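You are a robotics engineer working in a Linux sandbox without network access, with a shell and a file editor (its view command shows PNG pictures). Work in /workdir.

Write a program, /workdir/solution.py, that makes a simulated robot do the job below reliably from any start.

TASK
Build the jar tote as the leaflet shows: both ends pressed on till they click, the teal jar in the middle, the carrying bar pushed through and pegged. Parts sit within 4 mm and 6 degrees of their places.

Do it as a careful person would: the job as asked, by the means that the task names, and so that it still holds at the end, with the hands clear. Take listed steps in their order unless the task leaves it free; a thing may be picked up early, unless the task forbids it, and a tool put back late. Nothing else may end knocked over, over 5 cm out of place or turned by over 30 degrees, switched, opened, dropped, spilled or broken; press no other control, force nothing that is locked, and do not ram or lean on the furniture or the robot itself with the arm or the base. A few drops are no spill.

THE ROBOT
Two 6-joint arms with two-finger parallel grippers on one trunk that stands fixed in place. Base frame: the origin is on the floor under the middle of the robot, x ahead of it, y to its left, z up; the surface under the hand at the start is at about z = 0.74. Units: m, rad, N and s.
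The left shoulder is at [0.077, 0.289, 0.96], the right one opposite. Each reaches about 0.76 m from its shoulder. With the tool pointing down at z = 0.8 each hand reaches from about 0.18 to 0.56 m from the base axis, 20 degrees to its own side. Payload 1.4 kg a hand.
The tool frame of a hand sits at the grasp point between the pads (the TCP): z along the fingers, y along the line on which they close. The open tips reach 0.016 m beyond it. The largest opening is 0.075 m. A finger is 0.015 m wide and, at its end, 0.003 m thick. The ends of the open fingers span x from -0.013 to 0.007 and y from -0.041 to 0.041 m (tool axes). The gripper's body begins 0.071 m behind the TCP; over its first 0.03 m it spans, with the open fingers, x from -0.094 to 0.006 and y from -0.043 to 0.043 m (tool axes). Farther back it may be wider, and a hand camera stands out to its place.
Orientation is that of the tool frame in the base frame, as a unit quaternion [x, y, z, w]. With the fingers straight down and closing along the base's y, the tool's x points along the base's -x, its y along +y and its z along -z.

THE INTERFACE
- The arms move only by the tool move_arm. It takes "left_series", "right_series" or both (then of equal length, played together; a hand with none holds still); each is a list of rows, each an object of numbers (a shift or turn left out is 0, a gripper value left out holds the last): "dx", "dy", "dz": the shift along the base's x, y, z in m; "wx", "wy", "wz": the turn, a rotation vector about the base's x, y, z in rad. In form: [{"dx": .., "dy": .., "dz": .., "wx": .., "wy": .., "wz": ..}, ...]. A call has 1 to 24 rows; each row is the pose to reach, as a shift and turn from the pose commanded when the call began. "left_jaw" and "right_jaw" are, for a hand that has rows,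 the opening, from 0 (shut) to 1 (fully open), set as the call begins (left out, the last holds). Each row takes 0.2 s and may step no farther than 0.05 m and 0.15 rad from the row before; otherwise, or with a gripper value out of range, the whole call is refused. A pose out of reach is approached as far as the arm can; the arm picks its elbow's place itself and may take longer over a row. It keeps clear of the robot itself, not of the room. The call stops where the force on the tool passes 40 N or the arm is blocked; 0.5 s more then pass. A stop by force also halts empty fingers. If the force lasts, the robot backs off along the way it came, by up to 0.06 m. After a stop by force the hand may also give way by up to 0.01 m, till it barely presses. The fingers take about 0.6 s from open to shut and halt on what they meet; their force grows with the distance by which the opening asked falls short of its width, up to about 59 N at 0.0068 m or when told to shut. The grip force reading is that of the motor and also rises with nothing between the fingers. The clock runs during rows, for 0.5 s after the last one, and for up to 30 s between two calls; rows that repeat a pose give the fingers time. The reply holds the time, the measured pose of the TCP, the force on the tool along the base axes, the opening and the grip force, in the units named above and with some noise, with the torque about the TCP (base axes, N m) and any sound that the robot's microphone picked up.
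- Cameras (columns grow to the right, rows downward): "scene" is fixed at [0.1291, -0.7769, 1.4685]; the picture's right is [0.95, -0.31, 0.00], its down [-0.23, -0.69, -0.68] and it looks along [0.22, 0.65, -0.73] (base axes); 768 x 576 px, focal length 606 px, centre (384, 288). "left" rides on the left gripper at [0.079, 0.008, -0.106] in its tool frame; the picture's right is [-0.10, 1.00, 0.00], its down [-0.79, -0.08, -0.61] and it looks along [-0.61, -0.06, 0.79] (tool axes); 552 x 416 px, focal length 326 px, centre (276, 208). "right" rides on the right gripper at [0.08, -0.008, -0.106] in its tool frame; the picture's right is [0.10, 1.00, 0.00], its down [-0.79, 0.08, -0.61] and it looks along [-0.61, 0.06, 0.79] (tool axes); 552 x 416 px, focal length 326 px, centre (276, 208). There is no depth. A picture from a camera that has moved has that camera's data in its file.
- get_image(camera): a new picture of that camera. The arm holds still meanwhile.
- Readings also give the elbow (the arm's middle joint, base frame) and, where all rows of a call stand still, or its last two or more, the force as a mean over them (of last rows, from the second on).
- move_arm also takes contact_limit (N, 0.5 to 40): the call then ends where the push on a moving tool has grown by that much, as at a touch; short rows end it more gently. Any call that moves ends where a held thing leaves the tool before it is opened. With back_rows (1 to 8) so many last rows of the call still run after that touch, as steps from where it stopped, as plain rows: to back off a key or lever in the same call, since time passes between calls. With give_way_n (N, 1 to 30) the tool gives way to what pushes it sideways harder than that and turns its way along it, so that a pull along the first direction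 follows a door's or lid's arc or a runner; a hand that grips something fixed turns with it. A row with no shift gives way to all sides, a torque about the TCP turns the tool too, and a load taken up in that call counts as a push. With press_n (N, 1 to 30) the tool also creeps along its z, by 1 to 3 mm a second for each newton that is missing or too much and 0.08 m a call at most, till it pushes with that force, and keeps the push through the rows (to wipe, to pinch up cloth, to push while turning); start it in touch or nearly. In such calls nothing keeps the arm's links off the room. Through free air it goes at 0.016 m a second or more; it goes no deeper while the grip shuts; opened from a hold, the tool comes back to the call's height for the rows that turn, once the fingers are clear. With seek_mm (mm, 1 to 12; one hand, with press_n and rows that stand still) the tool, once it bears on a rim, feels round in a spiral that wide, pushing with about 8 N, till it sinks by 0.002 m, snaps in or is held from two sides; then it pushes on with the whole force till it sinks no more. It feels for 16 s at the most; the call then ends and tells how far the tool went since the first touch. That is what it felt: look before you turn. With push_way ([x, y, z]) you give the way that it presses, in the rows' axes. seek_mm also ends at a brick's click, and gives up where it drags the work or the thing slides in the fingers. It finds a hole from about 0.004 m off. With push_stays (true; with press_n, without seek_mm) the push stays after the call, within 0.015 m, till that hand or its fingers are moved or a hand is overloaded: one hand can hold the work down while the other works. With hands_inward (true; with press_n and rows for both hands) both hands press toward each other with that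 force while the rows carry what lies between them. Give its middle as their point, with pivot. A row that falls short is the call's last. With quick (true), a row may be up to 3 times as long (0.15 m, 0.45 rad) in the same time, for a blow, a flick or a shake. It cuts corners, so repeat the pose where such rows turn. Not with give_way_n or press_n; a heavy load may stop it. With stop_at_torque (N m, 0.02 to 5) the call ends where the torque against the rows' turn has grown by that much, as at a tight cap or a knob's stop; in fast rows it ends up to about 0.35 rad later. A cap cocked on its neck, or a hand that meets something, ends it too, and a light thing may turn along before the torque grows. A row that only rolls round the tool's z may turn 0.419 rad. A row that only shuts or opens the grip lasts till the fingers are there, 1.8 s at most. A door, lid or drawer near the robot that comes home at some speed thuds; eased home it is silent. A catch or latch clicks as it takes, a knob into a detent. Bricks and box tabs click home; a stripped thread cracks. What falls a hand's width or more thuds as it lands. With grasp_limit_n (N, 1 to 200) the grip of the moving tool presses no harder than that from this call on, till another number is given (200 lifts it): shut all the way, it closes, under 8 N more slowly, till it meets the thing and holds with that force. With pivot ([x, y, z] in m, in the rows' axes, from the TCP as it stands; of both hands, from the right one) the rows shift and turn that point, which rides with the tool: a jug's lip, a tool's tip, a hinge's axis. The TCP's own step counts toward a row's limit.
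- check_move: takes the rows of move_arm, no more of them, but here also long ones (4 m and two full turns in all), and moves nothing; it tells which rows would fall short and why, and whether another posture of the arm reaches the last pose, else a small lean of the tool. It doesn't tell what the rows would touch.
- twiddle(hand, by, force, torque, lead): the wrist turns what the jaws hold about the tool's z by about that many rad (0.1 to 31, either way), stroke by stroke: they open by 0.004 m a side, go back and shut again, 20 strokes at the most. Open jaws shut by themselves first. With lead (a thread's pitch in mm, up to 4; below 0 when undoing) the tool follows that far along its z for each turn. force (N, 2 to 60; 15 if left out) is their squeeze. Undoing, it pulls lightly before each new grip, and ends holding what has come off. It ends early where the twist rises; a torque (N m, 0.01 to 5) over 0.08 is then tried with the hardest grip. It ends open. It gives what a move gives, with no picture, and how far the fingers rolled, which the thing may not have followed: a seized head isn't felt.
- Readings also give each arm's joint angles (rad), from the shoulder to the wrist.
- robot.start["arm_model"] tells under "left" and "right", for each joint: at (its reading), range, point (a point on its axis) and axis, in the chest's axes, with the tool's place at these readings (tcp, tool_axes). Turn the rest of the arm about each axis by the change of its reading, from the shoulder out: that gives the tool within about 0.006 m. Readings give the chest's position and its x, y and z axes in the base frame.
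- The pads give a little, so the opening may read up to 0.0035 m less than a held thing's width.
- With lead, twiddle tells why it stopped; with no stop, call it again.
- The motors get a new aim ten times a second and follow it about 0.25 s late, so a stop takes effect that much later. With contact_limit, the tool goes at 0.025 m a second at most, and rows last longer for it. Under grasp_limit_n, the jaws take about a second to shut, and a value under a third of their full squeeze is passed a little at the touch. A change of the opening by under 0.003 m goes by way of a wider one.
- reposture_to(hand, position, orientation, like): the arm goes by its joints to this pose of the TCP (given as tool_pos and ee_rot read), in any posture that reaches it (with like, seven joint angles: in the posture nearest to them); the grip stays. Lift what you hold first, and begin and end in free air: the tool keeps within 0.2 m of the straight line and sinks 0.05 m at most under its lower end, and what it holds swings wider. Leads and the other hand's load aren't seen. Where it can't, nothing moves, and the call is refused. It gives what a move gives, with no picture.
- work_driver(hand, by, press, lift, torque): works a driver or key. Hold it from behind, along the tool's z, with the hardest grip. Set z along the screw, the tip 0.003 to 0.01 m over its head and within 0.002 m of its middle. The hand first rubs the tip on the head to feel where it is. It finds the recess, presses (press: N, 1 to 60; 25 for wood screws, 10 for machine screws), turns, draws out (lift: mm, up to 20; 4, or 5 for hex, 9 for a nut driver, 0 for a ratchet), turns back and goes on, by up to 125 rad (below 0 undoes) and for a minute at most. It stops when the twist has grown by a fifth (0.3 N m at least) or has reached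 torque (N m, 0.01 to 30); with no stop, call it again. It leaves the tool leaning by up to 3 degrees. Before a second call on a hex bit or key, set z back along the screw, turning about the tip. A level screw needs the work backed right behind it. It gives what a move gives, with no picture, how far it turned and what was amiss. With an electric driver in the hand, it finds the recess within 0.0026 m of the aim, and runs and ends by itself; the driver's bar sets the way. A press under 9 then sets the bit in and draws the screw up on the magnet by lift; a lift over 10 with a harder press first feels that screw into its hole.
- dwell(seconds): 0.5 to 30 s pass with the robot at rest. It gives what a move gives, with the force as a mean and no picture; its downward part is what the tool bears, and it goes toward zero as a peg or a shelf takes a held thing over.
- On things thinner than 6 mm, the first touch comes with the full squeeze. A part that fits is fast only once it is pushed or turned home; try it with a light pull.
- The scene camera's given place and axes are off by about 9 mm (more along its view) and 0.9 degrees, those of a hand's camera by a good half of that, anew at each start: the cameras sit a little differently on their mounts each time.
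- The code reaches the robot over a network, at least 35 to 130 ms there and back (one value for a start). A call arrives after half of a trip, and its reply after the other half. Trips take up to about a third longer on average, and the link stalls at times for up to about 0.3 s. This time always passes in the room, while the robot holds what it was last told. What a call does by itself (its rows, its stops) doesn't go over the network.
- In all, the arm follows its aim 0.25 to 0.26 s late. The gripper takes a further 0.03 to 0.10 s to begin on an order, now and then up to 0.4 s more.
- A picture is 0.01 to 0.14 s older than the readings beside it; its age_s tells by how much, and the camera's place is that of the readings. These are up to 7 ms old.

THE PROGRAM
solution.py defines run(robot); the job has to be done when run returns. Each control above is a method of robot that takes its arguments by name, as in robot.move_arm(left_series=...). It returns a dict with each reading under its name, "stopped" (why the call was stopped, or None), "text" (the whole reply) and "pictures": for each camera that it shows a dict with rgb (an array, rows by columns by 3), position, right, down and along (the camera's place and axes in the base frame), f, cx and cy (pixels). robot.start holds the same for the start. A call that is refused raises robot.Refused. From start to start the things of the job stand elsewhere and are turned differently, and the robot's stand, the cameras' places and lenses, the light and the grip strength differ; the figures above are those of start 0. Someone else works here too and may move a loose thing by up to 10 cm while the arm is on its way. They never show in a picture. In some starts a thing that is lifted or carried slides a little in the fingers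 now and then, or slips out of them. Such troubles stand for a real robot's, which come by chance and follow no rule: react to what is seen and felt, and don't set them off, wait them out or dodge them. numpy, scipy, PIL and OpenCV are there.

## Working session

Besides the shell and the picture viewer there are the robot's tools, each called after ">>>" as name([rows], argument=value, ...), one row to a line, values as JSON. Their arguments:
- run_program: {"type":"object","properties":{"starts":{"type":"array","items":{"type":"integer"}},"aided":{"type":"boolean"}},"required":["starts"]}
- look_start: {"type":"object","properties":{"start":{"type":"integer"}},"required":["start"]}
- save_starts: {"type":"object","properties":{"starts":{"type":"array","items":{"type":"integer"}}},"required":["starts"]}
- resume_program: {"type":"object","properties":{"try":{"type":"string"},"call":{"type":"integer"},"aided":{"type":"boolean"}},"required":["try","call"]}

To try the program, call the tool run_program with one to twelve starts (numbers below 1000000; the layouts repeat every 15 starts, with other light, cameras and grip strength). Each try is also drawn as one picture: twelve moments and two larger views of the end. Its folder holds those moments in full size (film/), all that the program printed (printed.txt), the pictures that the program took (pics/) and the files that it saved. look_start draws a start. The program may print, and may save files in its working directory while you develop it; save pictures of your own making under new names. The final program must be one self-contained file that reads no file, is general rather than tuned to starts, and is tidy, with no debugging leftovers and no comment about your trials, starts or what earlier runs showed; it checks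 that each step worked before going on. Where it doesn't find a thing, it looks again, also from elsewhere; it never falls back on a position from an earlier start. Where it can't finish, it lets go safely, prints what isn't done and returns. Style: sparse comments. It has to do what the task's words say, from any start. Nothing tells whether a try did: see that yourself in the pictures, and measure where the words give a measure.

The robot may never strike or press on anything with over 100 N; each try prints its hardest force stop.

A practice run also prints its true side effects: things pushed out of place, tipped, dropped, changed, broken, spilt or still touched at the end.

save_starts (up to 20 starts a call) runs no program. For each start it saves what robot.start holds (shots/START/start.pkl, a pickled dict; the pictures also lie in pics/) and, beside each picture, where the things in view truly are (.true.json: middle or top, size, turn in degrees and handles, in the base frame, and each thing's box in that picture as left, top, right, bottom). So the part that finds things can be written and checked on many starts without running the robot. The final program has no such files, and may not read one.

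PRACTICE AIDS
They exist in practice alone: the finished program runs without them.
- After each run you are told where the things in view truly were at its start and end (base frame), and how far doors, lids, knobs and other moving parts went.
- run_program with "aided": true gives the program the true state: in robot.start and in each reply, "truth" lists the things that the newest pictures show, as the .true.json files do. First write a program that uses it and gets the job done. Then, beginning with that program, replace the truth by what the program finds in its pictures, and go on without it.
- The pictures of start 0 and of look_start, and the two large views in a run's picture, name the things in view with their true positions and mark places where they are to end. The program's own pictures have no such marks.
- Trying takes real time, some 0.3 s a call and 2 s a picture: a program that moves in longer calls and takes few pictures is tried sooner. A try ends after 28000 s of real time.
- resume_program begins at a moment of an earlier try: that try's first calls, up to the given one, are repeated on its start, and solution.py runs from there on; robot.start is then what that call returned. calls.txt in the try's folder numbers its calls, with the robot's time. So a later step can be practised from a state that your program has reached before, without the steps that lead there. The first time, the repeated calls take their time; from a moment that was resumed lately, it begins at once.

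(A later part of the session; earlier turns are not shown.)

```bash
cd /workdir; cat src/a_math.py src/b_chain.py src/c_shapes.py
```

```text
"""Builds the jar tote: ends, slats, jars, carrying bar and pegs, each steered by the cameras."""
import functools
import itertools
from collections import namedtuple

import cv2
import numpy as np
from scipy.sparse.csgraph import dijkstra
from scipy.spatial import ConvexHull, KDTree
from scipy.spatial.distance import cdist
from scipy.spatial.transform import Rotation

MM = 0.001
DEG = np.pi / 180
TABLE = 0.74
HANDS = ("left", "right")
EX, EY, EZ = np.eye(3)


class Trouble(Exception):
    """A step did not work out; the job goes on from what can be seen."""


# ---------------------------------------------------------------- poses

def unit(v):
    v = np.asarray(v, float)
    return v / np.maximum(np.linalg.norm(v, axis=-1, keepdims=True), 1e-12)


def skew(v):
    return np.array([[0, -v[2], v[1]], [v[2], 0, -v[0]], [-v[1], v[0], 0]])


def rot(w):
    angle = float(np.sqrt(np.dot(w, w)))
    if angle < 1e-9:
        return np.eye(3) + skew(w)
    k = skew(w) / angle
    return np.eye(3) + np.sin(angle) * k + (1 - np.cos(angle)) * k @ k


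def rotvec(R):
    v = 0.5 * np.array([R[2, 1] - R[1, 2], R[0, 2] - R[2, 0], R[1, 0] - R[0, 1]])
    sine, cosine = np.sqrt(v @ v), 0.5 * (R[0, 0] + R[1, 1] + R[2, 2] - 1)
    if cosine < -0.95:
        return Rotation.from_matrix(R).as_rotvec()
    return v if sine < 1e-9 else v * np.arctan2(sine, cosine) / sine


def pose(p=(0, 0, 0), R=None):
    T = np.eye(4)
    T[:3, 3] = p
    if R is not None:
        T[:3, :3] = R
    return T


def flat(x, y, z, yaw):
    return pose((x, y, z), rot(EZ * yaw))


def inv(T):
    return pose(-T[:3, :3].T @ T[:3, 3], T[:3, :3].T)


def carry(T, points):
    return np.asarray(points) @ T[:3, :3].T + T[:3, 3]


def screw(twist):
    return pose(twist[:3] + skew(twist[3:]) @ twist[:3] / 2, rot(twist[3:]))


def unscrew(T):
    w = rotvec(T[:3, :3])
    return np.concatenate([np.linalg.solve(np.eye(3) + skew(w) / 2, T[:3, 3]), w])


def shifted(T, by):
    return pose(T[:3, 3] + by, T[:3, :3])


def turned(T, w, about=None):
    about = T[:3, 3] if about is None else about
    R = rot(w)
    return pose(about + R @ (T[:3, 3] - about), R @ T[:3, :3])


def gap(A, B):
    """Shift and turn from pose A to pose B, along the axes of their common frame."""
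    return np.concatenate([B[:3, 3] - A[:3, 3], rotvec(B[:3, :3] @ A[:3, :3].T)])


def stepped(T, step):
    return pose(T[:3, 3] + step[:3], rot(step[3:]) @ T[:3, :3])


def adjoint(T):
    A = np.zeros((6, 6))
    A[:3, :3] = A[3:, 3:] = T[:3, :3]
    A[:3, 3:] = skew(T[:3, 3]) @ T[:3, :3]
    return A


def yaw_of(v):
    return np.arctan2(v[1], v[0])


def wrap(angle, period=2 * np.pi):
    return (angle + period / 2) % period - period / 2


def norm(v):
    return np.linalg.norm(v, axis=-1)

# ---------------------------------------------------------------- kinematics

JOINTS = [0, 1, 3, 4, 5, 6]
HOME = np.array([0, 0, 1, 1, 1, 0]) * np.pi / 2
AXES = np.array([EZ, EY, EY, EY, EX, EZ])


def swing(axis, point, angles):
    k = skew(axis)
    angles = np.asarray(angles)[..., None, None]
    T = np.zeros(angles.shape[:-2] + (4, 4))
    T[..., :3, :3] = np.eye(3) + np.sin(angles) * k + (1 - np.cos(angles)) * (k @ k)
    T[..., :3, 3] = point - T[..., :3, :3] @ point
    T[..., 3, 3] = 1
    return T


class Chain:
    """One arm's joints, counted from the posture with the upper arm up and the tool down."""

    def __init__(self, start, hand):
        model = start["arm_model"][hand]
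        chest = pose(start["chest position"], np.transpose(start["chest axes"]))
        at = np.array(model["at"])[JOINTS]
        self.first = chest @ pose(model["tcp"], Rotation.from_matrix(np.transpose(model["tool_axes"])).as_matrix())
        moved, points, sense = np.eye(4), [], []
        for i, j in enumerate(JOINTS):
            axis, point = chest[:3, :3] @ unit(model["axis"][j]), carry(chest, model["point"][j])
            points.append(carry(moved, point))
            sense.append(np.sign(moved[:3, :3] @ axis @ AXES[i]))
            moved = moved @ swing(axis, point, HOME[i] - at[i])
        self.points = np.array(points)
        self.points[:, 1] = points[0][1]
        self.points[4:] = (points[5][0], points[0][1], points[4][2])
        self.home = pose((moved @ self.first)[:3, 3], np.diag([-1.0, 1.0, -1.0]))
        self.wrist = carry(inv(self.home), self.points[4])
        ends = (np.array(model["range"])[JOINTS].T - HOME) * sense
        self.low, self.high = ends.min(0), ends.max(0)

    def links(self, q):
        frames = [swing(AXES[0], self.points[0], q[..., 0])]
        for i in range(1, 6):
            frames.append(frames[-1] @ swing(AXES[i], self.points[i], q[..., i]))
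        return np.stack(frames, -3)

    def tool(self, q):
        return self.links(q)[..., 5, :, :] @ self.home

    def twists(self, q):
        """Each joint's motion as shift and turn about the base origin, one column a joint."""
        frames = self.links(q)
        axes = np.einsum("...jab,jb->...ja", frames[..., :3, :3], AXES)
        points = np.einsum("...jab,jb->...ja", frames[..., :3, :3], self.points) + frames[..., :3, 3]
        return np.concatenate([np.cross(points, axes), axes], -1).swapaxes(-1, -2)

    def weight(self, q, load=0.0):
        """Gravity torque on each joint."""
        frames, twists, p = self.links(q), self.twists(q), self.points
        lumps = [(1, 1.2, (p[1] + p[2]) / 2), (2, 1.0, (p[2] + p[3]) / 2), (3, 0.45, p[4] + 0.04 * EX),
                 (4, 0.4, p[4] - 0.035 * EZ), (5, 0.6, p[4] - 0.076 * EZ), (5, load, self.home[:3, 3])]
        torque = np.zeros(q.shape)
        for link, mass, point in lumps:
            at = frames[..., link, :3, :3] @ point + frames[..., link, :3, 3]
            rise = twists[..., 2, :] + twists[..., 3, :] * at[..., 1:2] - twists[..., 4, :] * at[..., :1]
            torque[..., :link + 1] -= 9.81 * mass * rise[..., :link + 1]
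        return torque

    def solve(self, T):
        """Joint angles for tool poses, NaN where the arm is too short."""
        planar = (self.points - self.points[0]) @ np.array([1, 0, 1j])
        upper, fore, hand = np.diff(planar[1:5])
        wrist = T[..., :3, :3] @ self.wrist + T[..., :3, 3] - self.points[0]
        turn = np.arctan2(wrist[..., 1], wrist[..., 0])
        R = swing(EZ, np.zeros(3), -turn)[..., :3, :3] @ T[..., :3, :3] @ self.home[:3, :3].T
        pitch = np.arctan2(R[..., 0, 2], R[..., 2, 2])
        span = norm(wrist[..., :2]) + 1j * wrist[..., 2] - planar[1] - hand * np.exp(-1j * pitch)
        cosine = (abs(span) ** 2 - abs(upper) ** 2 - abs(fore) ** 2) / (2 * abs(upper * fore))
        bend = np.arccos(np.clip(cosine, -1, 1))
        elbow = bend + np.angle(fore / upper)
        shoulder = np.angle((upper + fore * np.exp(-1j * elbow)) / span)
        q = np.stack([turn, shoulder, elbow, wrap(pitch - shoulder - elbow), -np.arcsin(np.clip(R[..., 1, 2], -1, 1)),
                      np.arctan2(R[..., 1, 0], R[..., 1, 1])], -1)
        return np.where((abs(cosine) < 1)[..., None], q, np.nan)

# ---------------------------------------------------------------- shapes, drawn in millimetres

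GREEN, DARK, LIGHT, WHITE, GREY, TEAL, BLACK, OTHER = range(8)


def circle(radius, z, x=0.0, y=0.0, sides=24):
    a = np.arange(sides) * 2 * np.pi / sides
    return np.c_[x + radius * np.cos(a), y + radius * np.sin(a), np.full(sides, z)]


def oblong(x0, x1, y0, y1, z):
    return [(x0, y0, z), (x1, y0, z), (x1, y1, z), (x0, y1, z)]


def mirrored(half):
    return half + [(-y, z) for y, z in half[::-1]]


class Shape:
    """Edges to match in pictures, and convex lumps that hide things and stand in the way."""

    def __init__(self):
        self.edges, self.lumps = [], []

    def loft(self, rings, paint, solid=True, bevel=0):
        """A skin over rings that run anticlockwise round its axis; clockwise ones make a hole."""
        rings = np.array(rings, float) * MM
        ahead = np.roll(rings, -1, 1)
        sides = unit(np.cross((ahead - rings)[:-1] + (ahead - rings)[1:], np.diff(rings, axis=0)))
        cap = np.broadcast_to(unit(rings[-1].mean(0) - rings[0].mean(0)), rings[:1].shape)
        faces = np.concatenate([-cap, sides, cap])
        for a, b, left, right in ((rings, ahead, faces[:-1], faces[1:]),
                                  (rings[:-1], rings[1:], np.roll(sides, 1, 1), sides)):
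            for row in np.concatenate([a, b, left, right], -1).reshape(-1, 12):
                self.edges.append(np.r_[row, paint, bevel * MM])
        if solid:
            step = 2 if rings.shape[1] > 12 else 1
            self.lumps += [(np.r_[a[::step], b[::step]], paint) for a, b in zip(rings, rings[1:])]
        return self

    def box(self, x0, x1, y0, y1, z0, z1, paint, bevel=0):
        return self.loft([oblong(x0, x1, y0, y1, z) for z in (z0, z1)], paint, bevel=bevel)

    def lathe(self, profile, paint, x=0.0, y=0.0, sides=24):
        return self.loft([circle(r, z, x, y, sides) for r, z in profile], paint)

    def bore(self, radius, z0, z1, paint, x=0.0, y=0.0):
        return self.loft([circle(radius, z, x, y)[::-1] for z in (z0, z1)], paint, solid=False)

    def plate(self, outline, half, paint, solid=True):
        return self.loft([[(x, y, z) for y, z in outline] for x in (-half, half)], paint, solid)

    def join(self, other, shift):
        self.edges += [row + np.r_[shift, shift, np.zeros(8)] for row in other.edges]
        self.lumps += [(points + shift, paint) for points, paint in other.lumps]
        return self

    def done(self, spacing=0.005):
        edges = np.array(self.edges)
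        pieces = np.ceil(norm(edges[:, 3:6] - edges[:, :3]) / 0.012).astype(int)
        self.group = np.repeat(np.arange(len(edges)), pieces)
        edges = edges[self.group]
        self.step = (edges[:, 3:6] - edges[:, :3]) / pieces[self.group, None]
        self.start = edges[:, :3] + self.step * np.concatenate([np.arange(n) for n in pieces])[:, None]
        self.left, self.right, self.paint = edges[:, 6:9], edges[:, 9:12], edges[:, 12].astype(int)
        self.sharp, self.bevel = (self.left * self.right).sum(1) < 0.6, edges[:, 13]
        hulls = [ConvexHull(points) for points, _ in self.lumps]
        planes = [np.unique(np.round(hull.equations, 6), axis=0) for hull in hulls]
        most = max(map(len, planes))
        self.planes = np.array([np.r_[p, np.repeat(p[:1], most - len(p), 0)] for p in planes])
        self.corners = np.unique(np.concatenate([points for points, _ in self.lumps]), axis=0)
        self.low, self.high = self.corners.min(0), self.corners.max(0)
        self.middle, self.radius = (self.low + self.high) / 2, norm(self.high - self.low) / 2
        self.bounds = np.c_[np.r_[np.eye(3), -np.eye(3)], np.r_[-self.high, self.low]][None]
        self.sprinkle(hulls, spacing)
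        return self

    def sprinkle(self, hulls, spacing):
        rng, dots = np.random.default_rng(0), []
        for hull, (_, paint) in zip(hulls, self.lumps):
            corners = hull.points[hull.simplices]
            area = norm(np.cross(corners[:, 1] - corners[:, 0], corners[:, 2] - corners[:, 0]))
            face = rng.choice(len(area), int(hull.area / spacing ** 2) + 1, p=area / area.sum())
            points = np.einsum("nc,ncd->nd", rng.dirichlet([1, 1, 1], len(face)), corners[face])
            dots.append(np.c_[points, hull.equations[face, :3], np.full(len(face), paint)])
        dots = rng.permutation(np.concatenate(dots))
        dots = dots[self.distance(dots[:, :3] + 0.2 * MM * dots[:, 3:6]) > 0]
        self.dots, self.normals, self.dot_paint = dots[:, :3], dots[:, 3:6], dots[:, 6].astype(int)
        cloud = np.r_[self.corners, self.dots]
        self.tree, self.spacing = KDTree(cloud), spacing
        chosen, apart = [], norm(cloud - self.middle)
        for _ in range(48):
            chosen.append(cloud[apart.argmax()])
            apart = np.minimum(apart, norm(cloud - chosen[-1]))
        self.probes = np.array(chosen)

    def distance(self, points):
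        planes = self.planes.reshape(-1, 4)
        return (points @ planes[:, :3].T + planes[:, 3]).reshape(-1, *self.planes.shape[:2]).max(2).min(1)

    def apart(self, points):
        """The distance, truer off edges and corners than the planes alone give it."""
        planes = self.distance(points)
        rounded = np.sqrt(np.maximum(self.tree.query(points)[0] ** 2 - 2 * self.spacing ** 2, 0))
        return np.where(planes > 0, np.maximum(planes, rounded), planes)

    def hides(self, eye, points, grow):
        hidden = np.ones(len(points), bool)
        for planes in (self.bounds, self.planes):
            outside = planes[..., :3] @ eye + planes[..., 3] - grow
            rate = ((points[hidden] - eye) @ planes.reshape(-1, 4)[:, :3].T).reshape(-1, *outside.shape) + 1e-12
            t = -outside / rate
            hidden[hidden] = (np.where(rate < 0, t, 0).max(2) < np.where(rate > 0, t, 1).min(2)).any(1)
            if not hidden.any():
                break
        return hidden


class Cluster:
    """Shapes, each at its place, that are matched in pictures as one."""

    def __init__(self, members):
        self.members = [(shape, inv(T)) for shape, T in members]
        for name in ("start", "dots", "probes"):
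            setattr(self, name, np.concatenate([carry(T, getattr(shape, name)) for shape, T in members]))
        for name in ("step", "left", "right", "normals"):
            setattr(self, name, np.concatenate([getattr(shape, name) @ T[:3, :3].T for shape, T in members]))
        for name in ("paint", "sharp", "bevel", "dot_paint"):
            setattr(self, name, np.concatenate([getattr(shape, name) for shape, _ in members]))
        self.group = np.concatenate([shape.group + 600 * i for i, (shape, _) in enumerate(members)])
        mixed = np.random.default_rng(0).permutation(len(self.dots))[:4000]
        self.dots, self.normals, self.dot_paint = self.dots[mixed], self.normals[mixed], self.dot_paint[mixed]
        self.middle = (self.probes.min(0) + self.probes.max(0)) / 2
        self.radius = norm(self.probes - self.middle).max() + 0.005

    def hides(self, eye, points, grow):
        hidden = np.zeros(len(points), bool)
        for shape, back in self.members:
            if not hidden.all():
                hidden[~hidden] = shape.hides(carry(back, eye), carry(back, points[~hidden]), grow)
        return hidden


G = dict(f_x=130, f_y=55, f_b=1.4, s_b=0.5, b_b=1.0, pb_b=0.7, b_h=7.9, b_l=147, f_t=12, i_x=101, i_y=33, i_z=17.5, w_r=26.4, w_x=68, p_x=115, p_y=20, p_r=2.9, p_z=22,
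         e_w=39.45, e_sz=67.5, e_hw=21.9, e_nz=124.5, e_cz=163, e_cw=14.2, e_h=8.9, e_hz=146.1, e_pi=46.7, e_pz=71.8, e_pc=1.3, e_pcz=2.5, e_s0=14, e_t=7.9,
         s_x=105.9, s_t=2.95, s_y=5.9, b_x=132, b_r=3.5, b_z=7.4, j_l=21.35, j_lz=49, j_sz=40, j_n=20.6, j_nz=48.5, j_b=5.3, j_bz=4.1,
         g_r=3.0, g_z=21.9, g_z2=29.5, g_z3=34, g_z4=40, g_w=5.25, g_c=1.6, g_cz=2.0, g_t=1.0, g_tz=1.1, st_a=35, st_g=8.8, st_w=12, st_b=7.5, pb_y=27, pb_r=4.3)


SEATS = {"end": np.array([(-35, 0, 7.5), (35, 0, 7.5)]) * MM, "peg": np.array([(0, -27, 6), (0, 27, 6)]) * MM}


def make_shapes(G=G):
    g = type("g", (), G)
    floor = Shape().box(-g.f_x, g.f_x, -g.f_y, g.f_y, 0, g.f_t, DARK, g.f_b).box(-g.i_x, g.i_x, -g.i_y, g.i_y, g.f_t, g.i_z, LIGHT)
    for x in (-g.w_x, 0, g.w_x):
        floor.bore(g.w_r, g.f_t, g.i_z, LIGHT, x)
    for x, y in itertools.product((-g.p_x, g.p_x), (-g.p_y, g.p_y)):
        floor.lathe([(g.p_r, g.f_t), (g.p_r, g.p_z), (1, 23)], LIGHT, x, y, 12)

    post = [(55, 0), (55, g.e_pz), (g.e_pi + g.e_pc, g.e_pz), (g.e_pi, g.e_pz - g.e_pcz), (g.e_pi, g.e_s0)]
    body, head = [(g.e_w, g.e_s0), (g.e_w, g.e_sz), (g.e_hw, g.e_nz)], [(g.e_hw, g.e_cz), (g.e_cw, 171)]
    under, over = g.e_hz - g.e_h, g.e_hz + g.e_h
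    end = Shape().plate(mirrored(post + body + head), g.e_t, WHITE, solid=False)
    end.plate(mirrored([(-g.e_h, under), (-g.e_h, over)]), g.e_t, WHITE, solid=False)
    cheek = [(g.e_h, under), (g.e_hw, under), (g.e_hw, over), (g.e_h, over)]
    for outline in (mirrored([(55, 0), (55, g.e_s0)]), mirrored(body), mirrored([(g.e_hw, g.e_nz), (g.e_hw, under)]),
                    mirrored([(g.e_hw, over)] + head), post, cheek, np.multiply(post, (-1, 1)), np.multiply(cheek, (-1, 1))):
        end.lumps += Shape().plate(outline, g.e_t, WHITE).lumps

    slat = Shape().box(-g.s_x, g.s_x, -g.s_y, g.s_y, 0, 28, GREY, g.s_b)
    slat.box(-127, -g.s_x, -g.s_t, g.s_t, 0, 28, LIGHT).box(g.s_x, 127, -g.s_t, g.s_t, 0, 28, LIGHT)
    # The bar's holes are countersunk, so their rims show below its faces.
    bar = Shape().box(-g.b_l, g.b_l, -g.b_h, g.b_h, -g.b_h, g.b_h, DARK, g.b_b)
    bar.bore(g.b_r, -g.b_z, g.b_z, DARK, -g.b_x).bore(g.b_r, -g.b_z, g.b_z, DARK, g.b_x)
    bar.lumps = [Shape().box(x0, x1, -g.b_h, g.b_h, -z, z, DARK).lumps[0] for x0, x1, z in
                 ((-g.b_l, -137, g.b_h), (-137, 137, g.b_z), (-127, 127, g.b_h), (137, g.b_l, g.b_h))]
    peg = Shape().lathe([(g.g_r - g.g_t, 0), (g.g_r, g.g_tz), (g.g_r, g.g_z)], DARK, sides=16)
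    peg.lathe([(7, g.g_z), (7, g.g_z2), (g.g_w, g.g_z3), (7, g.g_z4), (7, 53 - g.g_cz), (7 - g.g_c, 53)], DARK, sides=16)
    stand = Shape().box(-65, 65, -65, 65, 0, g.st_b, LIGHT)
    for x in (-g.st_a - g.st_g - g.st_w, -g.st_a + g.st_g, g.st_a - g.st_g - g.st_w, g.st_a + g.st_g):
        stand.box(x, x + g.st_w, -65, 65, g.st_b, 36, LIGHT)
    block = Shape().box(-22.5, 22.5, -50, 50, 0, 28, LIGHT, g.pb_b)
    block.bore(g.pb_r, 6, 28, LIGHT, y=-g.pb_y).bore(g.pb_r, 6, 28, LIGHT, y=g.pb_y)
    shapes = dict(floor=floor, end=end, slat=slat, bar=bar, peg=peg, stand=stand, block=block)
    shapes["full stand"] = Shape().join(stand, np.zeros(3)).join(end, SEATS["end"][0]).join(end, SEATS["end"][1])
    for kind, paint in (("jar", WHITE), ("teal jar", TEAL)):
        shapes[kind] = Shape().lathe([(25 - g.j_b, 0), (25, g.j_bz), (25, g.j_sz), (g.j_n, g.j_nz)], paint, sides=32)
        shapes[kind].lathe([(g.j_l, g.j_lz), (g.j_l, 60)], GREY, sides=32)
    return {kind: shape.done(0.002 if kind == "peg" else 0.005) for kind, shape in shapes.items()}


SHAPES = make_shapes()

# A finger's cross sections: back and front in the tool's x, inner and outer face, height along the tool's z.
FINGER = np.array([(-66, 7.4, 3.5, 22.8, -48), (-27.9, 7.2, 0.7, 7.5, -10.8), (-5.5, 7.1, 0.1, 2.8, 16)])
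PALM = Shape().box(-95, 7, -64, 64, -92, -48, BLACK).done(0.03)


def fingers(opening):
    """Both fingers at an opening in millimetres."""
    half, shape = opening / 2, Shape()
    shape.loft([oblong(x0, x1, half + y0, half + y1, z) for x0, x1, y0, y1, z in FINGER], BLACK)
    shape.loft([oblong(x0, x1, -half - y1, -half - y0, z) for x0, x1, y0, y1, z in FINGER], BLACK)
    return shape.done(0.008)


@functools.lru_cache(maxsize=64)
def hand_balls(opening):
    """Balls, as centre and radius in the tool's frame, that fill a hand; the fingers' come last."""
    half = opening / 2
    balls = [(85, 0, -118, 22)] + [(x, 0, -126, 11) for x in (55, 35, 15, -5)]
    balls += [(-44, 0, z, 31) for z in (-105, -135, -165)] + [(-80, 0, -100, 19)]
    balls += [(x, y, -72, 19) for x in (-78, -44, -10) for y in (-32, 0, 32)]
    balls += [(x, y, -55, 11) for x in np.linspace(-86, -2, 5) for y in (-half - 17, half + 17)]
    for z, count in ((13.5, 2), (5, 3), (-4, 3), (-14, 3), (-26, 3), (-40, 3)):
        back, front, inner, outer = (np.interp(z, FINGER[:, 4], column) for column in FINGER.T[:4])
        radius = max(2.5, (outer - inner) / 2)
        for x, side in itertools.product(np.linspace(back + radius, front - radius, count), (-1, 1)):
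            balls.append((x, side * (half + outer - radius), z, radius))
    return np.array(balls) * MM


FINGER_BALLS = 34
```

```bash
cd /workdir; cat src/d_view.py
```

```text
# ---------------------------------------------------------------- pictures

# Log colours are mixed into a magenta-green tone, a blue-orange tone and a brightness.
TONES = np.array([[1, -1.75, 0.75], [-0.75, -0.25, 1], [0, 1, 0]], np.float32)
# Each paint's tones against the table's, then how far they stray.
PAINTS = np.array([(0, 0, -0.1, 0.07, 0.09, 1.6), (0.37, -0.35, -0.6, 0.11, 0.22, 1.0),
                   (0.2, -0.43, -0.1, 0.09, 0.22, 1.1), (0.22, -0.03, 0.4, 0.12, 0.2, 0.9),
                   (0.24, 0, -0.1, 0.1, 0.17, 0.9), (-0.35, 0.45, -0.4, 0.2, 0.25, 1.2),
                   (0.26, 0.08, -0.9, 0.1, 0.17, 0.8)], np.float32)
GRID = np.dstack(np.meshgrid(np.arange(0.2, 0.9, 0.01), np.arange(-0.5, 0.75, 0.01), TABLE))


def likeness(tones, paint):
    miss = ((tones - PAINTS[paint, :3]) / PAINTS[paint, 3:]) ** 2
    return 1 / (1 + (miss[..., 0] + miss[..., 1] + miss[..., 2]) ** 3)


def camera_pose(picture):
    axes = np.c_[picture["right"], picture["down"], picture["along"]]
    return pose(picture["position"], Rotation.from_matrix(axes).as_matrix())


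class Lens:
    """Sees shapes, given in the camera's frame, past the solids and balls that stand in the way."""

    def __init__(self, picture):
        self.f = picture["f"]
        self.centre = np.array([picture["cx"], picture["cy"]]) - 0.5
        self.size = np.array(picture["rgb"].shape[1::-1])

    def project(self, X):
        return X[..., :2] * (self.f / np.maximum(X[..., 2:], 1e-3)) + self.centre

    def rays(self, u):
        return np.c_[(u - self.centre) / self.f, np.ones(len(u))]

    def frames(self, X, border=4):
        u = self.project(X)
        return (X[..., 2] > 0.03) & (u > border).all(-1) & (u < self.size - 1 - border).all(-1)

    def sees(self, X, blockers):
        solids, balls = blockers
        seen = self.frames(X)
        for shape, T, grow in solids:
            if seen.any():
                back = inv(T)
                seen[seen] = ~shape.hides(back[:3, 3], carry(back, X[seen]), grow)
        if len(balls) and seen.any():
            depth = norm(X[seen])[:, None]
            along = np.clip(X[seen] / depth @ balls[:, :3].T, 0, depth)
            closest = along ** 2 - 2 * along * (X[seen] / depth @ balls[:, :3].T) + norm(balls[:, :3]) ** 2
            seen[seen] = (closest > balls[:, 3] ** 2).all(1)
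        return seen

    def outline(self, shape, T, blockers, spacing=3.0):
        """Points along the visible edges, with the way that leads outward in the picture."""
        sight = inv(T)[:3, 3] - shape.start
        left, right = (sight * shape.left).sum(1) > 0, (sight * shape.right).sum(1) > 0
        a, d = carry(T, shape.start), shape.step @ T[:3, :3].T
        shown = ((left != right) | (shape.sharp & left)) & self.frames(a + d / 2, -30)
        length = np.minimum(norm(self.project(a + d) - self.project(a)), 80) * shown
        count = np.diff(np.floor(np.cumsum(np.r_[0, length]) / spacing)).astype(int)
        edge = np.repeat(np.arange(len(count)), count)
        share = (np.arange(len(edge)) - np.repeat(np.cumsum(count) - count, count) + 0.5) / count[edge]
        points = shape.start[edge] + share[:, None] * shape.step[edge]
        seen = self.sees(carry(T, points), (blockers[0] + [(shape, T, -0.3 * MM)], blockers[1]))
        edge, points = edge[seen], points[seen]
        across, rim, bevel = unit(np.cross(a[edge], d[edge])), (left != right)[edge], shape.bevel[edge]
        outward = shape.left[edge] + shape.right[edge]
        across *= np.where((across @ T[:3, :3] * outward).sum(1) < 0, -1, 1)[:, None]
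        bulge = np.where(rim[:, None], across @ T[:3, :3], unit(outward))
        points += bevel[:, None] * (bulge - outward)
        return Outline(points, unit(across[:, :2]), shape.paint[edge], rim, shape.group[edge], bevel)

    def whole(self, shape, T):
        """How many rim points a shape would have with nothing in the way and no frame."""
        sight = inv(T)[:3, 3] - shape.start
        rim = ((sight * shape.left).sum(1) > 0) != ((sight * shape.right).sum(1) > 0)
        rim[rim] = ~shape.hides(inv(T)[:3, 3], (shape.start + shape.step / 2)[rim], -0.3 * MM)
        ends = self.project(carry(T, np.array([shape.start, shape.start + shape.step])[:, rim]))
        return norm(ends[1] - ends[0]).sum() / 3 + 1

    def slopes(self, outline, T):
        """How far each point moves along its normal, in pixels, for a twist of the shape."""
        X = carry(T, outline.points)
        way = np.c_[outline.normal, -(outline.normal * X[:, :2]).sum(1) / X[:, 2]] * self.f / X[:, 2:]
        return np.c_[way, np.cross(X, way)]

    def trust(self, outline, T):
        """One over each point's variance; the points of one edge share part of their error."""
        vague = 0.08 * MM + outline.bevel * np.where(outline.rim, 0.05, 0.5)
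        shared = np.hypot(0.15, vague * self.f / carry(T, outline.points)[:, 2])
        crowd = np.bincount(outline.group)[outline.group]
        return np.where(outline.rim, 1, 0.4) / (0.4 ** 2 + crowd * shared ** 2)


Outline = namedtuple("Outline", "points normal paint rim group bevel")
Sighting = namedtuple("Sighting", "pose information pull support colour count", defaults=(0, 0, 0, 0, 0))


def tones_of(rgb):
    return cv2.transform(cv2.log(rgb + 8), TONES)


def table_tone(picture):
    """The tones of the table, which is the greenest wide thing in the middle of the work area."""
    lens, X = Lens(picture), carry(inv(camera_pose(picture)), GRID[15:85, 4:36])
    columns, rows = lens.project(X[lens.frames(X)]).astype(int).T
    tones = tones_of(cv2.blur(picture["rgb"].astype(np.float32), (3, 3)))[rows, columns]
    return np.median(tones[tones[:, 0] < np.percentile(tones[:, 0], 15) + 0.07], 0)


class View(Lens):
    def __init__(self, picture, table):
        super().__init__(picture)
        self.rgb = cv2.GaussianBlur(picture["rgb"].astype(np.float32), (0, 0), 0.6)
        self.tones = tones_of(self.rgb) - table
        sample = self.tones[::4, ::4].reshape(-1, 3)
        green = (abs(sample) < (0.07, 0.12, 1)).all(1)
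        if green.mean() > 0.1:
            self.tones -= np.clip(np.median(sample[green], 0), (-0.03, -0.03, -0.3), (0.03, 0.03, 0.3))
        self.covered = np.zeros(self.size[::-1], np.uint8)
        self.maps = {}

    def sample(self, image, u):
        flat_u = u.reshape(len(u), -1, 2).astype(np.float32)
        found = cv2.remap(image, flat_u, None, cv2.INTER_LINEAR, borderMode=cv2.BORDER_REPLICATE)
        return found.reshape(u.shape[:-1] + image.shape[2:])

    def silhouette(self, solids, balls=np.zeros((0, 4))):
        mask = np.zeros(self.size[::-1], np.uint8)
        for shape, T, _ in solids:
            for points, _ in shape.lumps:
                X = carry(T, points)
                if X[:, 2].min() > 0.015:
                    cv2.fillConvexPoly(mask, cv2.convexHull(self.project(X).astype(np.int32)), 1)
        for ball in balls[balls[:, 2] > 1.2 * balls[:, 3]]:
            radius = self.f * ball[3] * norm(ball[:3]) / ball[2] ** 2
            cv2.circle(mask, tuple(int(c) for c in self.project(ball[:3])), int(radius), 1, -1)
        return cv2.dilate(mask, np.ones((5, 5)))

    def paint_map(self, paint, blur):
        """Half-size map of a paint; what the robot covers, and the frame, count as undecided."""
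        if (paint, blur) not in self.maps:
            if blur:
                found = cv2.GaussianBlur(self.paint_map(paint, 0), (0, 0), blur / 2)
            else:
                found = np.where(self.covered[::2, ::2], np.float32(0.3), likeness(self.tones[::2, ::2], paint))
            found[[0, -1]] = found[:, [0, -1]] = 0.3
            self.maps[paint, blur] = found
        return self.maps[paint, blur]

    def painted(self, u, paints, blur):
        """How well each pixel place shows the paint of its column."""
        shown = np.zeros(u.shape[:2], np.float32)
        for paint in np.unique(paints):
            shown[:, paints == paint] = self.sample(self.paint_map(paint, blur), u[:, paints == paint] / 2)
        return shown

    def faces(self, shape, T, blockers, most=250):
        X = carry(T, shape.dots)
        front = np.nonzero((shape.normals @ T[:3, :3].T * X).sum(1) < -0.2 * norm(X))[0]
        front = front[self.frames(X[front])][:most]
        return front[self.sees(X[front], (blockers[0] + [(shape, T, -0.3 * MM)], blockers[1]))]

    def search(self, shape, T, spread, blockers, rng):
        """The pose within the spread that best fills the shape with its paints and no more."""
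        root = np.linalg.cholesky(spread + 1e-12 * np.eye(6))
        mean, scatter, first = np.zeros(6), 1.5 * np.eye(6), T
        for blur, tries in ((8, 600), (8, 250), (4, 200), (4, 200), (2, 150), (2, 150), (1, 150)):
            if blur != 1 and tries != 250:
                outline, faces = self.outline(shape, T, blockers, 5), self.faces(shape, T, blockers, 60)
                rim = rng.permutation(np.nonzero(outline.rim)[0])[:90]
                if len(rim) < 6 or len(faces) < 3:
                    return T
                X = carry(first, np.r_[outline.points[rim], shape.dots[faces]])
                normal, paints = outline.normal[rim], outline.paint[rim]
            draws = mean + rng.standard_normal((tries, 6)) @ np.linalg.cholesky(scatter).T
            v, w = np.hsplit(draws @ root.T, 2)
            u = self.project(X @ Rotation.from_rotvec(w).as_matrix().transpose(0, 2, 1)
                             + (v + np.cross(w, v) / 2)[:, None])
            edge, off = u[:, :len(rim)], (1 + 0.6 * blur) * normal
            score = (self.painted(u[:, len(rim):], shape.dot_paint[faces], blur).mean(1) - 0.002 * (draws ** 2).sum(1)
                     + (self.painted(edge - off, paints, blur) - 1.5 * self.painted(edge + off, paints, blur)).mean(1))
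            best = draws[np.argsort(-score)[:16]]
            mean, scatter = best[:6].mean(0), 1.3 * np.cov(best.T) + 0.15 * scatter
            T = screw(root @ mean) @ first
        return T

    def edges(self, u, outline, reach):
        """The three likeliest edges along each point's normal: their offsets and weights."""
        offsets = np.arange(-reach - 2, reach + 2.1, 0.5)
        line = u[:, None] + offsets[:, None] * outline.normal[:, None]
        aside = outline.normal[:, None, ::-1] * (1, -1)
        profile = sum(self.sample(self.rgb, line + k * aside) for k in (-1, 0, 1)) / 3
        slope = norm(profile[:, 5:-3] - profile[:, 3:-5])
        contrast = slope / (profile[:, 4:-4].mean(2) + 40)
        alike = likeness(self.sample(self.tones, line), outline.paint[:, None])
        inner, outer = alike[:, :-8], alike[:, 8:]
        fitting = np.where(outline.rim[:, None], inner * (1 - 0.5 * outer), inner * outer)
        weight = np.clip((contrast - 0.015) / 0.06, 0, 1) * (0.25 + 0.75 * fitting)
        before, peak, after = slope[:, :-2], slope[:, 1:-1], slope[:, 2:]
        weight = weight[:, 1:-1] * (peak > before) * (peak >= after)
        exact = offsets[5:-5] + 0.25 * (before - after) / np.minimum(before - 2 * peak + after, -1e-6)
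        best = np.argsort(-weight, 1)[:, :3]
        return np.take_along_axis(exact, best, 1), np.take_along_axis(weight, best, 1)

    def align(self, shape, T, expected, spread, blockers):
        """Lays the shape's edges on the picture's, starting from T."""
        for reach, widths in ((5, (2.5, 2, 1.5, 1.2, 1)), (2.5, (0.9, 0.7, 0.7, 0.6))):
            outline = self.outline(shape, T, blockers)
            if outline.rim.sum() < 8:
                return Sighting(T)
            u, trust = self.project(carry(T, outline.points)), self.trust(outline, T)
            offsets, weights = self.edges(u, outline, reach)
            for width in widths:
                misses = offsets - ((self.project(carry(T, outline.points)) - u) * outline.normal).sum(1)[:, None]
                odds = weights * np.exp(-0.5 * (misses / width) ** 2)
                share = odds / (odds.sum(1, keepdims=True) + 0.12)
                slopes = self.slopes(outline, T)
                information = slopes.T * (trust * share.sum(1)) @ slopes
                pull = slopes.T @ (trust * (share * misses).sum(1))
                step = np.linalg.solve(np.eye(6) + spread @ information, spread @ pull - unscrew(T @ inv(expected)))
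                T = screw(step) @ T
        faces = self.faces(shape, T, blockers)
        colour = 0.5
        if len(faces) > 5:
            paints = shape.dot_paint[faces]
            alike = likeness(self.sample(self.tones, self.project(carry(T, shape.dots[faces]))), paints)
            counts = np.bincount(paints)
            colour = np.exp(np.average(np.log((np.bincount(paints, alike) + 0.5) / (counts + 1)), weights=counts ** 0.5))
        support = share.sum(1)[outline.rim].mean() / 0.85
        return Sighting(T, information, pull - information @ step, support, colour, outline.rim.sum())

    def find(self, shape, expected, spread, blockers, rng, within=None):
        """The best fit within the spread; within says that it is known to so many pixels."""
        outline = self.outline(shape, expected, blockers, 8)
        if outline.rim.sum() < 4:
            return Sighting(expected)
        slopes = self.slopes(outline, expected)
        squares = slopes.T @ slopes / len(slopes)
        scope = spread if within is None else np.linalg.solve(np.eye(6) + spread @ squares / within ** 2, spread)
        found = self.align(shape, expected, expected, spread, blockers)
        if np.trace(squares @ scope) > 2 ** 2:
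            start = self.search(shape, expected, (scope + scope.T) / 2, blockers, rng)
            other = self.align(shape, start, expected, spread, blockers)
            if other.support + other.colour > found.support + found.colour and other.count > 0.5 * found.count:
                found = other
        return found

    def guesses(self, shape, rest, eye, seeds, rng):
        """Places on the table, best first, where a shape lying at rest would show as the seed pixels do."""
        dots, normals = carry(rest, shape.dots[:60]), shape.normals[:60] @ rest[:3, :3].T
        up = normals[:, 2] > -0.5
        dots, normals, paints = dots[up], normals[up], shape.dot_paint[:60][up]
        corners = carry(rest, shape.corners)
        low, high = corners.min(0), corners.max(0)
        shares = np.linspace(low, high, 6)
        halo = np.array([(x, y, 0, -1) for x, y in itertools.product(shares[:, 0], low[1:2])]
                        + [(x, high[1], 0, 1) for x in shares[:, 0]]
                        + [(x, y, way, 0) for x, way in ((low[0], -1), (high[0], 1)) for y in shares[1::3, 1]])
        outward = halo[:, 2:] @ (1, 1j)
        halo = halo[:, :2] @ (1, 1j) + 0.006 * outward
        back, overhead = inv(eye), eye[0, 3] + 1j * eye[1, 3]

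        def pixels(xy, z):
            return self.project(carry(back, np.dstack([xy.real, xy.imag, np.broadcast_to(TABLE + z, xy.shape)])))

        def rate(at, yaw, blur):
            turn = np.exp(1j * yaw)[:, None]
            xy, ring = at[:, None] + turn * (dots[:, :2] @ (1, 1j)), at[:, None] + turn * halo
            facing = (((overhead - xy) * (turn * (normals[:, :2] @ (1, 1j))).conj()).real
                      + (eye[2, 3] - TABLE - dots[:, 2]) * normals[:, 2]) > 0.15 * abs(overhead - xy)
            behind = ((ring - overhead) * (turn * outward).conj()).real > 0
            inside = (self.painted(pixels(xy, dots[:, 2]), paints, blur) * facing).sum(1) / (facing.sum(1) + 0.1)
            return inside * (0.4 + self.painted(pixels(ring, min(high[2], 0.06) * behind), np.full(len(halo), GREEN), blur).mean(1))

        main = np.bincount(paints[dots[:, 2] < 0.045]).argmax()
        odds = (self.paint_map(main, 2) ** 2 * seeds[::2, ::2]).ravel().astype(float)
        if odds.sum() < 4:
            return []
        count = 3000 if shape.radius > 0.05 else 1000
        rows, columns = np.divmod(rng.choice(len(odds), count, p=odds / odds.sum()), seeds[::2, ::2].shape[1])
        rays = self.rays(2.0 * np.c_[columns, rows]) @ eye[:3, :3].T
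        dot, yaw = dots[rng.choice(np.nonzero(paints == main)[0], count)], rng.uniform(-np.pi, np.pi, count)
        at = (overhead + rays[:, :2] @ (1, 1j) * (TABLE + dot[:, 2] - eye[2, 3]) / rays[:, 2]
              - np.exp(1j * yaw) * (dot[:, :2] @ (1, 1j)))
        for blur, step in ((4, 0.1), (4, 0.06), (2, 0.04), (2, 0.02), (2, 0)):
            score, best = rate(at, yaw, blur), []
            while len(best) < 10 and score.max() > 0.12:
                best.append(score.argmax())
                score[abs(at - at[best[-1]]) + 0.3 * shape.radius * abs(wrap(yaw - yaw[best[-1]], np.pi)) < 0.025] = 0
            if not best or not step:
                return [flat(at[i].real, at[i].imag, TABLE, yaw[i]) @ rest for i in best]
            jolt = rng.normal(size=(3, 50, len(best))) * step * (np.arange(50) > 0)[:, None]
            sizes = high - low + 0.04
            at = (at[best] + np.exp(1j * yaw[best]) * (jolt[0] * sizes[0] + 1j * jolt[1] * sizes[1])).ravel()
            yaw = (yaw[best] + jolt[2] * 0.08 / shape.radius).ravel()
```

```bash
cd /workdir; cat src/e_arm.py
```

```text
# ---------------------------------------------------------------- what is believed, and how surely

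def doubt(shift, turn):
    """Six standard deviations from millimetres and degrees."""
    return np.r_[np.broadcast_to(shift, 3) * MM, np.broadcast_to(turn, 3) * DEG]


class Belief:
    """One Kalman filter over the errors of both arms, their cameras and all things."""

    def __init__(self):
        self.P = np.zeros((0, 0))
        self.members = []

    def join(self, member, sigma):
        member.slot = np.arange(len(sigma)) + len(self.P)
        self.P = np.pad(self.P, (0, len(sigma)))
        self.members.append(member)
        self.loosen(member.slot, sigma)

    def leave(self, member):
        self.members.remove(member)
        self.P = np.delete(np.delete(self.P, member.slot, 0), member.slot, 1)
        for each in self.members:
            each.slot = each.slot - len(member.slot) * (each.slot > member.slot[0])

    def loosen(self, slot, sigma, keep=1.0):
        self.P[slot] *= keep
        self.P[:, slot] *= keep
        root = np.diag(sigma) if np.ndim(sigma) == 1 else sigma
        self.P[np.ix_(slot, slot)] += root @ root.T

    def sway(self, member):
        """How the errors twist a member about the base origin."""
        H = np.zeros((6, len(self.P)))
        while member is not None:
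            H[:, member.slot] += member.sway()
            member = member.parent
        return H

    def between(self, member, other):
        """How the errors twist a member as the other one has it."""
        return adjoint(inv(other.pose())) @ (self.sway(member) - self.sway(other))

    def spread(self, member, other):
        H = self.between(member, other)
        return H @ self.P @ H.T

    def learn(self, member, other, seen, information, pull=0):
        """Takes in that the member lies at the pose seen from the other, or off it as pull says."""
        total = np.zeros(len(self.P))
        for _ in range(3):
            H = self.between(member, other)
            miss = unscrew(seen @ inv(member.pose()) @ other.pose())
            gain = self.P @ H.T @ np.linalg.inv(np.eye(6) + information @ H @ self.P @ H.T)
            step = gain @ (information @ (miss + H @ total) + pull) - total
            total += step
            for each in self.members:
                each.correct(step[each.slot])
            if abs(step).max() < 0.004:
                break
        self.P -= gain @ information @ H @ self.P
        self.P = (self.P + self.P.T) / 2

    def attach(self, thing, parent):
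        twist, T = self.sway(thing) - self.sway(parent), thing.pose()
        thing.parent, thing.place = parent, T if parent is None else inv(parent.pose()) @ T
        self.restate(thing.slot, np.linalg.solve(thing.sway(), twist))

    def restate(self, slot, rows):
        change = np.eye(len(self.P))
        change[slot] = rows
        self.P = change @ self.P @ change.T


class Thing:
    """A body whose place is given in its parent: the table (None), a hand or another thing."""

    def __init__(self, kind, shape, place, parent=None):
        self.kind, self.shape, self.place, self.parent = kind, shape, place, parent
        self.hits = self.misses = 0
        self.site = None

    def pose(self):
        return self.place if self.parent is None else self.parent.pose() @ self.place

    def middle(self):
        return carry(self.pose(), self.shape.middle)

    def sway(self):
        frame = pose(carry(self.place, self.shape.middle))
        return adjoint(frame if self.parent is None else self.parent.pose() @ frame)

    def correct(self, step):
        if step.any():
            self.place = shifted(turned(self.place, step[3:], carry(self.place, self.shape.middle)), step[:3])


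class Camera:
    def __init__(self, name, picture, arm=None):
        self.name, self.parent, self.lens = name, arm, Lens(picture)
        self.given = self.place = camera_pose(picture) if arm is None else inv(arm.chain.first) @ camera_pose(picture)
        self.table = table_tone(picture)

    def pose(self):
        return self.place if self.parent is None else self.parent.pose() @ self.place

    def sway(self):
        return adjoint(self.pose())

    def correct(self, step):
        self.place = self.place @ screw(step)


# ---------------------------------------------------------------- the arms

ROW = ("dx", "dy", "dz", "wx", "wy", "wz")
WIDEST = 0.075
STIFFNESS = np.array([80, 80, 80, 10, 10, 10])
TRAIL = np.array([5, 3, 4.5, 5.5, 5.5, 5.5]) * 0.001
TRAIL_BY_WEIGHT = np.array([0, 1.2, 1, 3.5, 10, 0]) * 0.001
PLAY = 0.003
FINEST = 0.0008
ARM_BALLS = 16
STRAY = 0.002
# About how far each joint moves the hand, in metres a radian.
LEVERS = np.array([0.4, 0.4, 0.35, 0.22, 0.2, 0.15])


class Arm:
    """Moves in true joint angles, which differ from the readings by errors that the belief learns."""

    def __init__(self, robot, hand, belief):
        self.robot, self.hand, self.belief = robot, hand, belief
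        self.chain = Chain(robot.start, hand)
        self.parent = self.held = None
        self.reply, self.heard = robot.start, ""
        self.opening = robot.start[hand + "_grip_width"]
        self.read = self.aim = self.chain.solve(self.chain.first)
        self.side, self.shunned = np.zeros(6), []
        self.rest = np.array([0 if hand == "left" else -0.8, -0.35, 0.45, -0.5, 0, 0])
        # Rows: joint offsets, sag under weight, play in the gears, the unexplained rest, base and tool offsets.
        self.errors = np.zeros((6, 6))
        self.errors[0] = np.array([0, 0.4, -0.3, 0, 0, 0]) * DEG
        self.errors[1] = np.array([0, 0.06, 0.03, 0.3, 0.5, 0]) * DEG
        self.errors[2] = np.array([-2.5, 0, 0, -0.5, -1, -1]) * 0.001
        self.errors[4, 4], self.now = -DEG, None
        self.errors[4, [0, 2]] = gap(self.pose(), self.chain.first)[[0, 2]] + MM
        belief.join(self, np.r_[np.array([0.4, 0.5, 0.5, 2.2, 1.3, 2.2, 0, 0.08, 0.12, 0.3, 0.5, 0.3]) * DEG,
                                np.array([1, 0.5, 0.5, 1.5, 1.5, 2]) * 0.001, np.full(6, STRAY),
                                doubt((2, 2.5, 1.5), (0.2, 0.4, 0.3)), doubt((0.7, 0.3, 1.5), 0.2)])
        # The readings are zeroed so that the tool starts near its read place, whatever the joints' offsets.
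        drift = (adjoint(pose(-self.chain.first[:3, 3])) @ belief.sway(self))[[0, 2]]
        drift[:, self.slot[24:27]] *= -1
        belief.restate(self.slot[[24, 26]], -drift)
        self.camera = Camera(hand, robot.start["pictures"][hand], self)
        belief.join(self.camera, doubt((4, 5, 6), 0.4))
        # For each joint, how far the command lies off the reading: on average, and more while it moves.
        self.trail = np.c_[np.zeros(6), TRAIL]
        self.trail_doubt = np.tile(np.diag([0.005, 0.002]) ** 2, (6, 1, 1))
        self.correct(np.zeros(36))

    def correct(self, step):
        self.errors = self.errors + step.reshape(6, 6)
        self.now = None

    def factors(self, read, side):
        return np.stack(np.broadcast_arrays(1, self.chain.weight(read), side, 1), -2)

    def state(self):
        if self.now is None:
            factors = self.factors(self.read, self.side)
            q = self.read + (factors * self.errors[:4]).sum(0)
            self.now = q, self.tool(q), factors
        return self.now

    def joints(self):
        return self.state()[0]

    def pose(self):
        return self.state()[1]

    def base(self):
        foot = pose(self.chain.points[0])
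        return foot @ screw(self.errors[4]) @ inv(foot)

    def tool(self, q):
        return self.base() @ self.chain.tool(q) @ screw(self.errors[5])

    def solve(self, T):
        return self.chain.solve(inv(self.base()) @ T @ screw(-self.errors[5]))

    def room(self, q):
        """How far, in rad, the joints stay from their limits and the elbow from straight."""
        read = q - self.errors[0]
        fore = self.chain.points[3] - self.chain.points[2]
        bend = q[..., 2] + np.arctan2(fore[0], fore[2])
        room = np.minimum(np.minimum(read - self.chain.low, self.chain.high - read).min(-1), (bend - 0.2) / 2)
        return np.nan_to_num(np.minimum(room, 1.4 - abs(q[..., 4])), nan=-1)

    def sway(self):
        q, T, factors = self.state()
        twists = adjoint(self.base()) @ self.chain.twists(q)
        return np.hstack([twists * row for row in factors] + [adjoint(pose(self.chain.points[0])), adjoint(T)])

    def balls(self, q, opening):
        """Balls that fill the arm and then the hand, at each of the joint angles q."""
        frames, p = self.base() @ self.chain.links(q), self.chain.points
        hand = hand_balls(round(opening / MM))
        parts = [(frames[:, 1], np.linspace(p[1], p[2], 6), 0.052),
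                 (frames[:, 2], np.linspace(p[2] + 0.055 * EZ, p[3], 6), 0.038),
                 (frames[:, 3], p[4] + np.array([(0.05, 0, 0.01), (0.07, 0, 0.01), (0, 0, 0), (0, 0, 0.045)]), 0.037),
                 (frames[:, 5] @ self.chain.home @ screw(self.errors[5]), hand[:, :3], hand[:, 3])]
        found = []
        for T, centres, radius in parts:
            centres = centres @ T[:, :3, :3].transpose(0, 2, 1) + T[:, None, :3, 3]
            found.append(np.dstack([centres, np.broadcast_to(radius, centres.shape[:2])]))
        return np.concatenate(found, 1)

    def note(self, T):
        read = self.chain.solve(T)
        if np.isnan(read).any():
            return
        change = read - self.read
        keep = np.exp(-norm(change) / 0.5)
        self.belief.loosen(self.slot[18:24], np.full(6, STRAY * np.sqrt(1 - keep ** 2)), keep)
        self.errors[3] *= keep
        self.side = np.clip(self.side + change / PLAY, -1, 1)
        self.read, self.now = read, None

    def send(self, rows, jaw=None, **options):
        options[self.hand + "_series"] = [dict(zip(ROW, map(float, row))) for row in rows]
        if jaw is not None:
            options[self.hand + "_jaw"] = float(np.clip(jaw / WIDEST, 0, 1))
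        try:
            self.reply = self.robot.move_arm(**options)
        except self.robot.Refused as refusal:
            raise Trouble(f"the {self.hand} arm refused a move: {refusal}") from None
        self.opening = self.reply[self.hand + "_grip_width"]
        self.heard += str(self.reply.get("heard") or "")
        self.note(pose(self.reply[self.hand + "_tool_pos"],
                       Rotation.from_quat(self.reply[self.hand + "_ee_rot"]).as_matrix()))

    def grip(self, opening, **options):
        self.send(np.zeros((5, 6)), opening, **options)

    def leading(self, goals, ways):
        """The command that brings the joints to these readings when they come the given ways."""
        return goals + self.trail[:, 0] + (self.trail[:, 1] + TRAIL_BY_WEIGHT * abs(self.chain.weight(goals))) * ways

    def halt(self, path):
        """The robot has cut a move short. Where it met a fixed thing, that posture is shunned from now on."""
        self.aim = self.read if self.reply["stopped"] else self.leading(self.read, self.side)
        self.trail_doubt[:, 0, 0] += 0.01 ** 2
        if "robot's body" in self.reply["text"] or "was blocked" in self.reply["text"]:
            ahead = path[norm(path - self.joints()).argmin():][:3][-1]
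            self.shunned.append(self.joints() + 0.1 * unit(ahead - self.joints()))
        raise Trouble(f"the {self.hand} arm was stopped: {self.reply['stopped'] or 'out of reach'}")

    def drive(self, path, push=None, free=True, jaw=None):
        """Follows true joint angles, one set a row, leading each joint by what its friction takes.

        push holds for each row a force and torque, about the base origin, that the tool is to exert.
        """
        if np.isnan(path).any():
            raise Trouble(f"out of the {self.hand} arm's reach")
        steps = np.diff(path, axis=0, prepend=self.joints()[None])
        ways = np.array(list(itertools.accumulate(steps / FINEST, lambda a, b: np.clip(a + b, -1, 1),
                                                  initial=np.zeros(6)))[1:])
        sides = np.where(abs(ways) > 0.9, ways, self.side)
        goals = path - (self.factors(path - self.errors[0], sides) * self.errors[:4]).sum(-2)
        aims = self.leading(goals, ways)
        if push is not None:
            aims += np.einsum("nij,ni->nj", self.chain.twists(path), push) / STIFFNESS
        lead = int(abs(aims[0] - self.aim).sum() / 0.07)
        aims = np.r_[np.linspace(self.aim, aims[0], lead + 1, endpoint=False)[1:], aims]
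        for first in range(0, len(aims), 20):
            chunk, origin = aims[first:first + 20], self.chain.tool(self.aim)
            self.send([gap(origin, T) for T in self.chain.tool(chunk)], jaw)
            self.aim = chunk[-1]
            if self.reply["stopped"] or "out of reach" in self.reply["text"]:
                self.halt(path)
        self.side, self.now = np.where(abs(ways[-1]) > 0.9, sides[-1], self.side), None
        self.trail_doubt[:, 0, 0] += 0.001 ** 2 + (0.002 * min(norm(steps).sum(), 1)) ** 2
        if free:
            terms = np.c_[np.ones(6), ways[-1]] * (abs(ways[-1]) > 0.9)[:, None]
            miss = np.clip(goals[-1] - self.read, -0.04, 0.04)
            lever = np.einsum("jab,jb->ja", self.trail_doubt, terms)
            gain = lever / ((lever * terms).sum(1, keepdims=True) + 0.004 ** 2)
            self.trail += gain * miss[:, None]
            self.trail_doubt -= gain[:, :, None] * lever[:, None]

    def line(self, start, goal, pace=0.03, last=0.002):
        """Joint angles along a straight joint move, eased at both ends; pace is in metres a row."""
        step = gap(self.tool(start), self.tool(goal))
        length = max(norm(step[:3]), 0.3 * norm(step[3:]), 0.35 * abs(goal - start).max(), 1e-6)
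        marks, stride = [length], last
        while marks[-1] > stride:
            marks.append(marks[-1] - stride)
            stride = min(1.7 * stride, pace, max(marks[-1] / 2, min(0.012, pace)))
        return start + np.outer(marks[::-1], goal - start) / length

    def straight(self, start, goal, pace=0.01, last=0.001):
        """Joint angles along a straight move of the tool."""
        first, second = self.solve(start), self.solve(goal)
        if np.isnan([first, second]).any():
            raise Trouble(f"out of the {self.hand} arm's reach")
        shares = (self.line(first, second, pace, last) - first) @ (second - first) / max(norm(second - first) ** 2, 1e-18)
        return self.solve(np.array([stepped(start, share * gap(start, goal)) for share in shares]))
```

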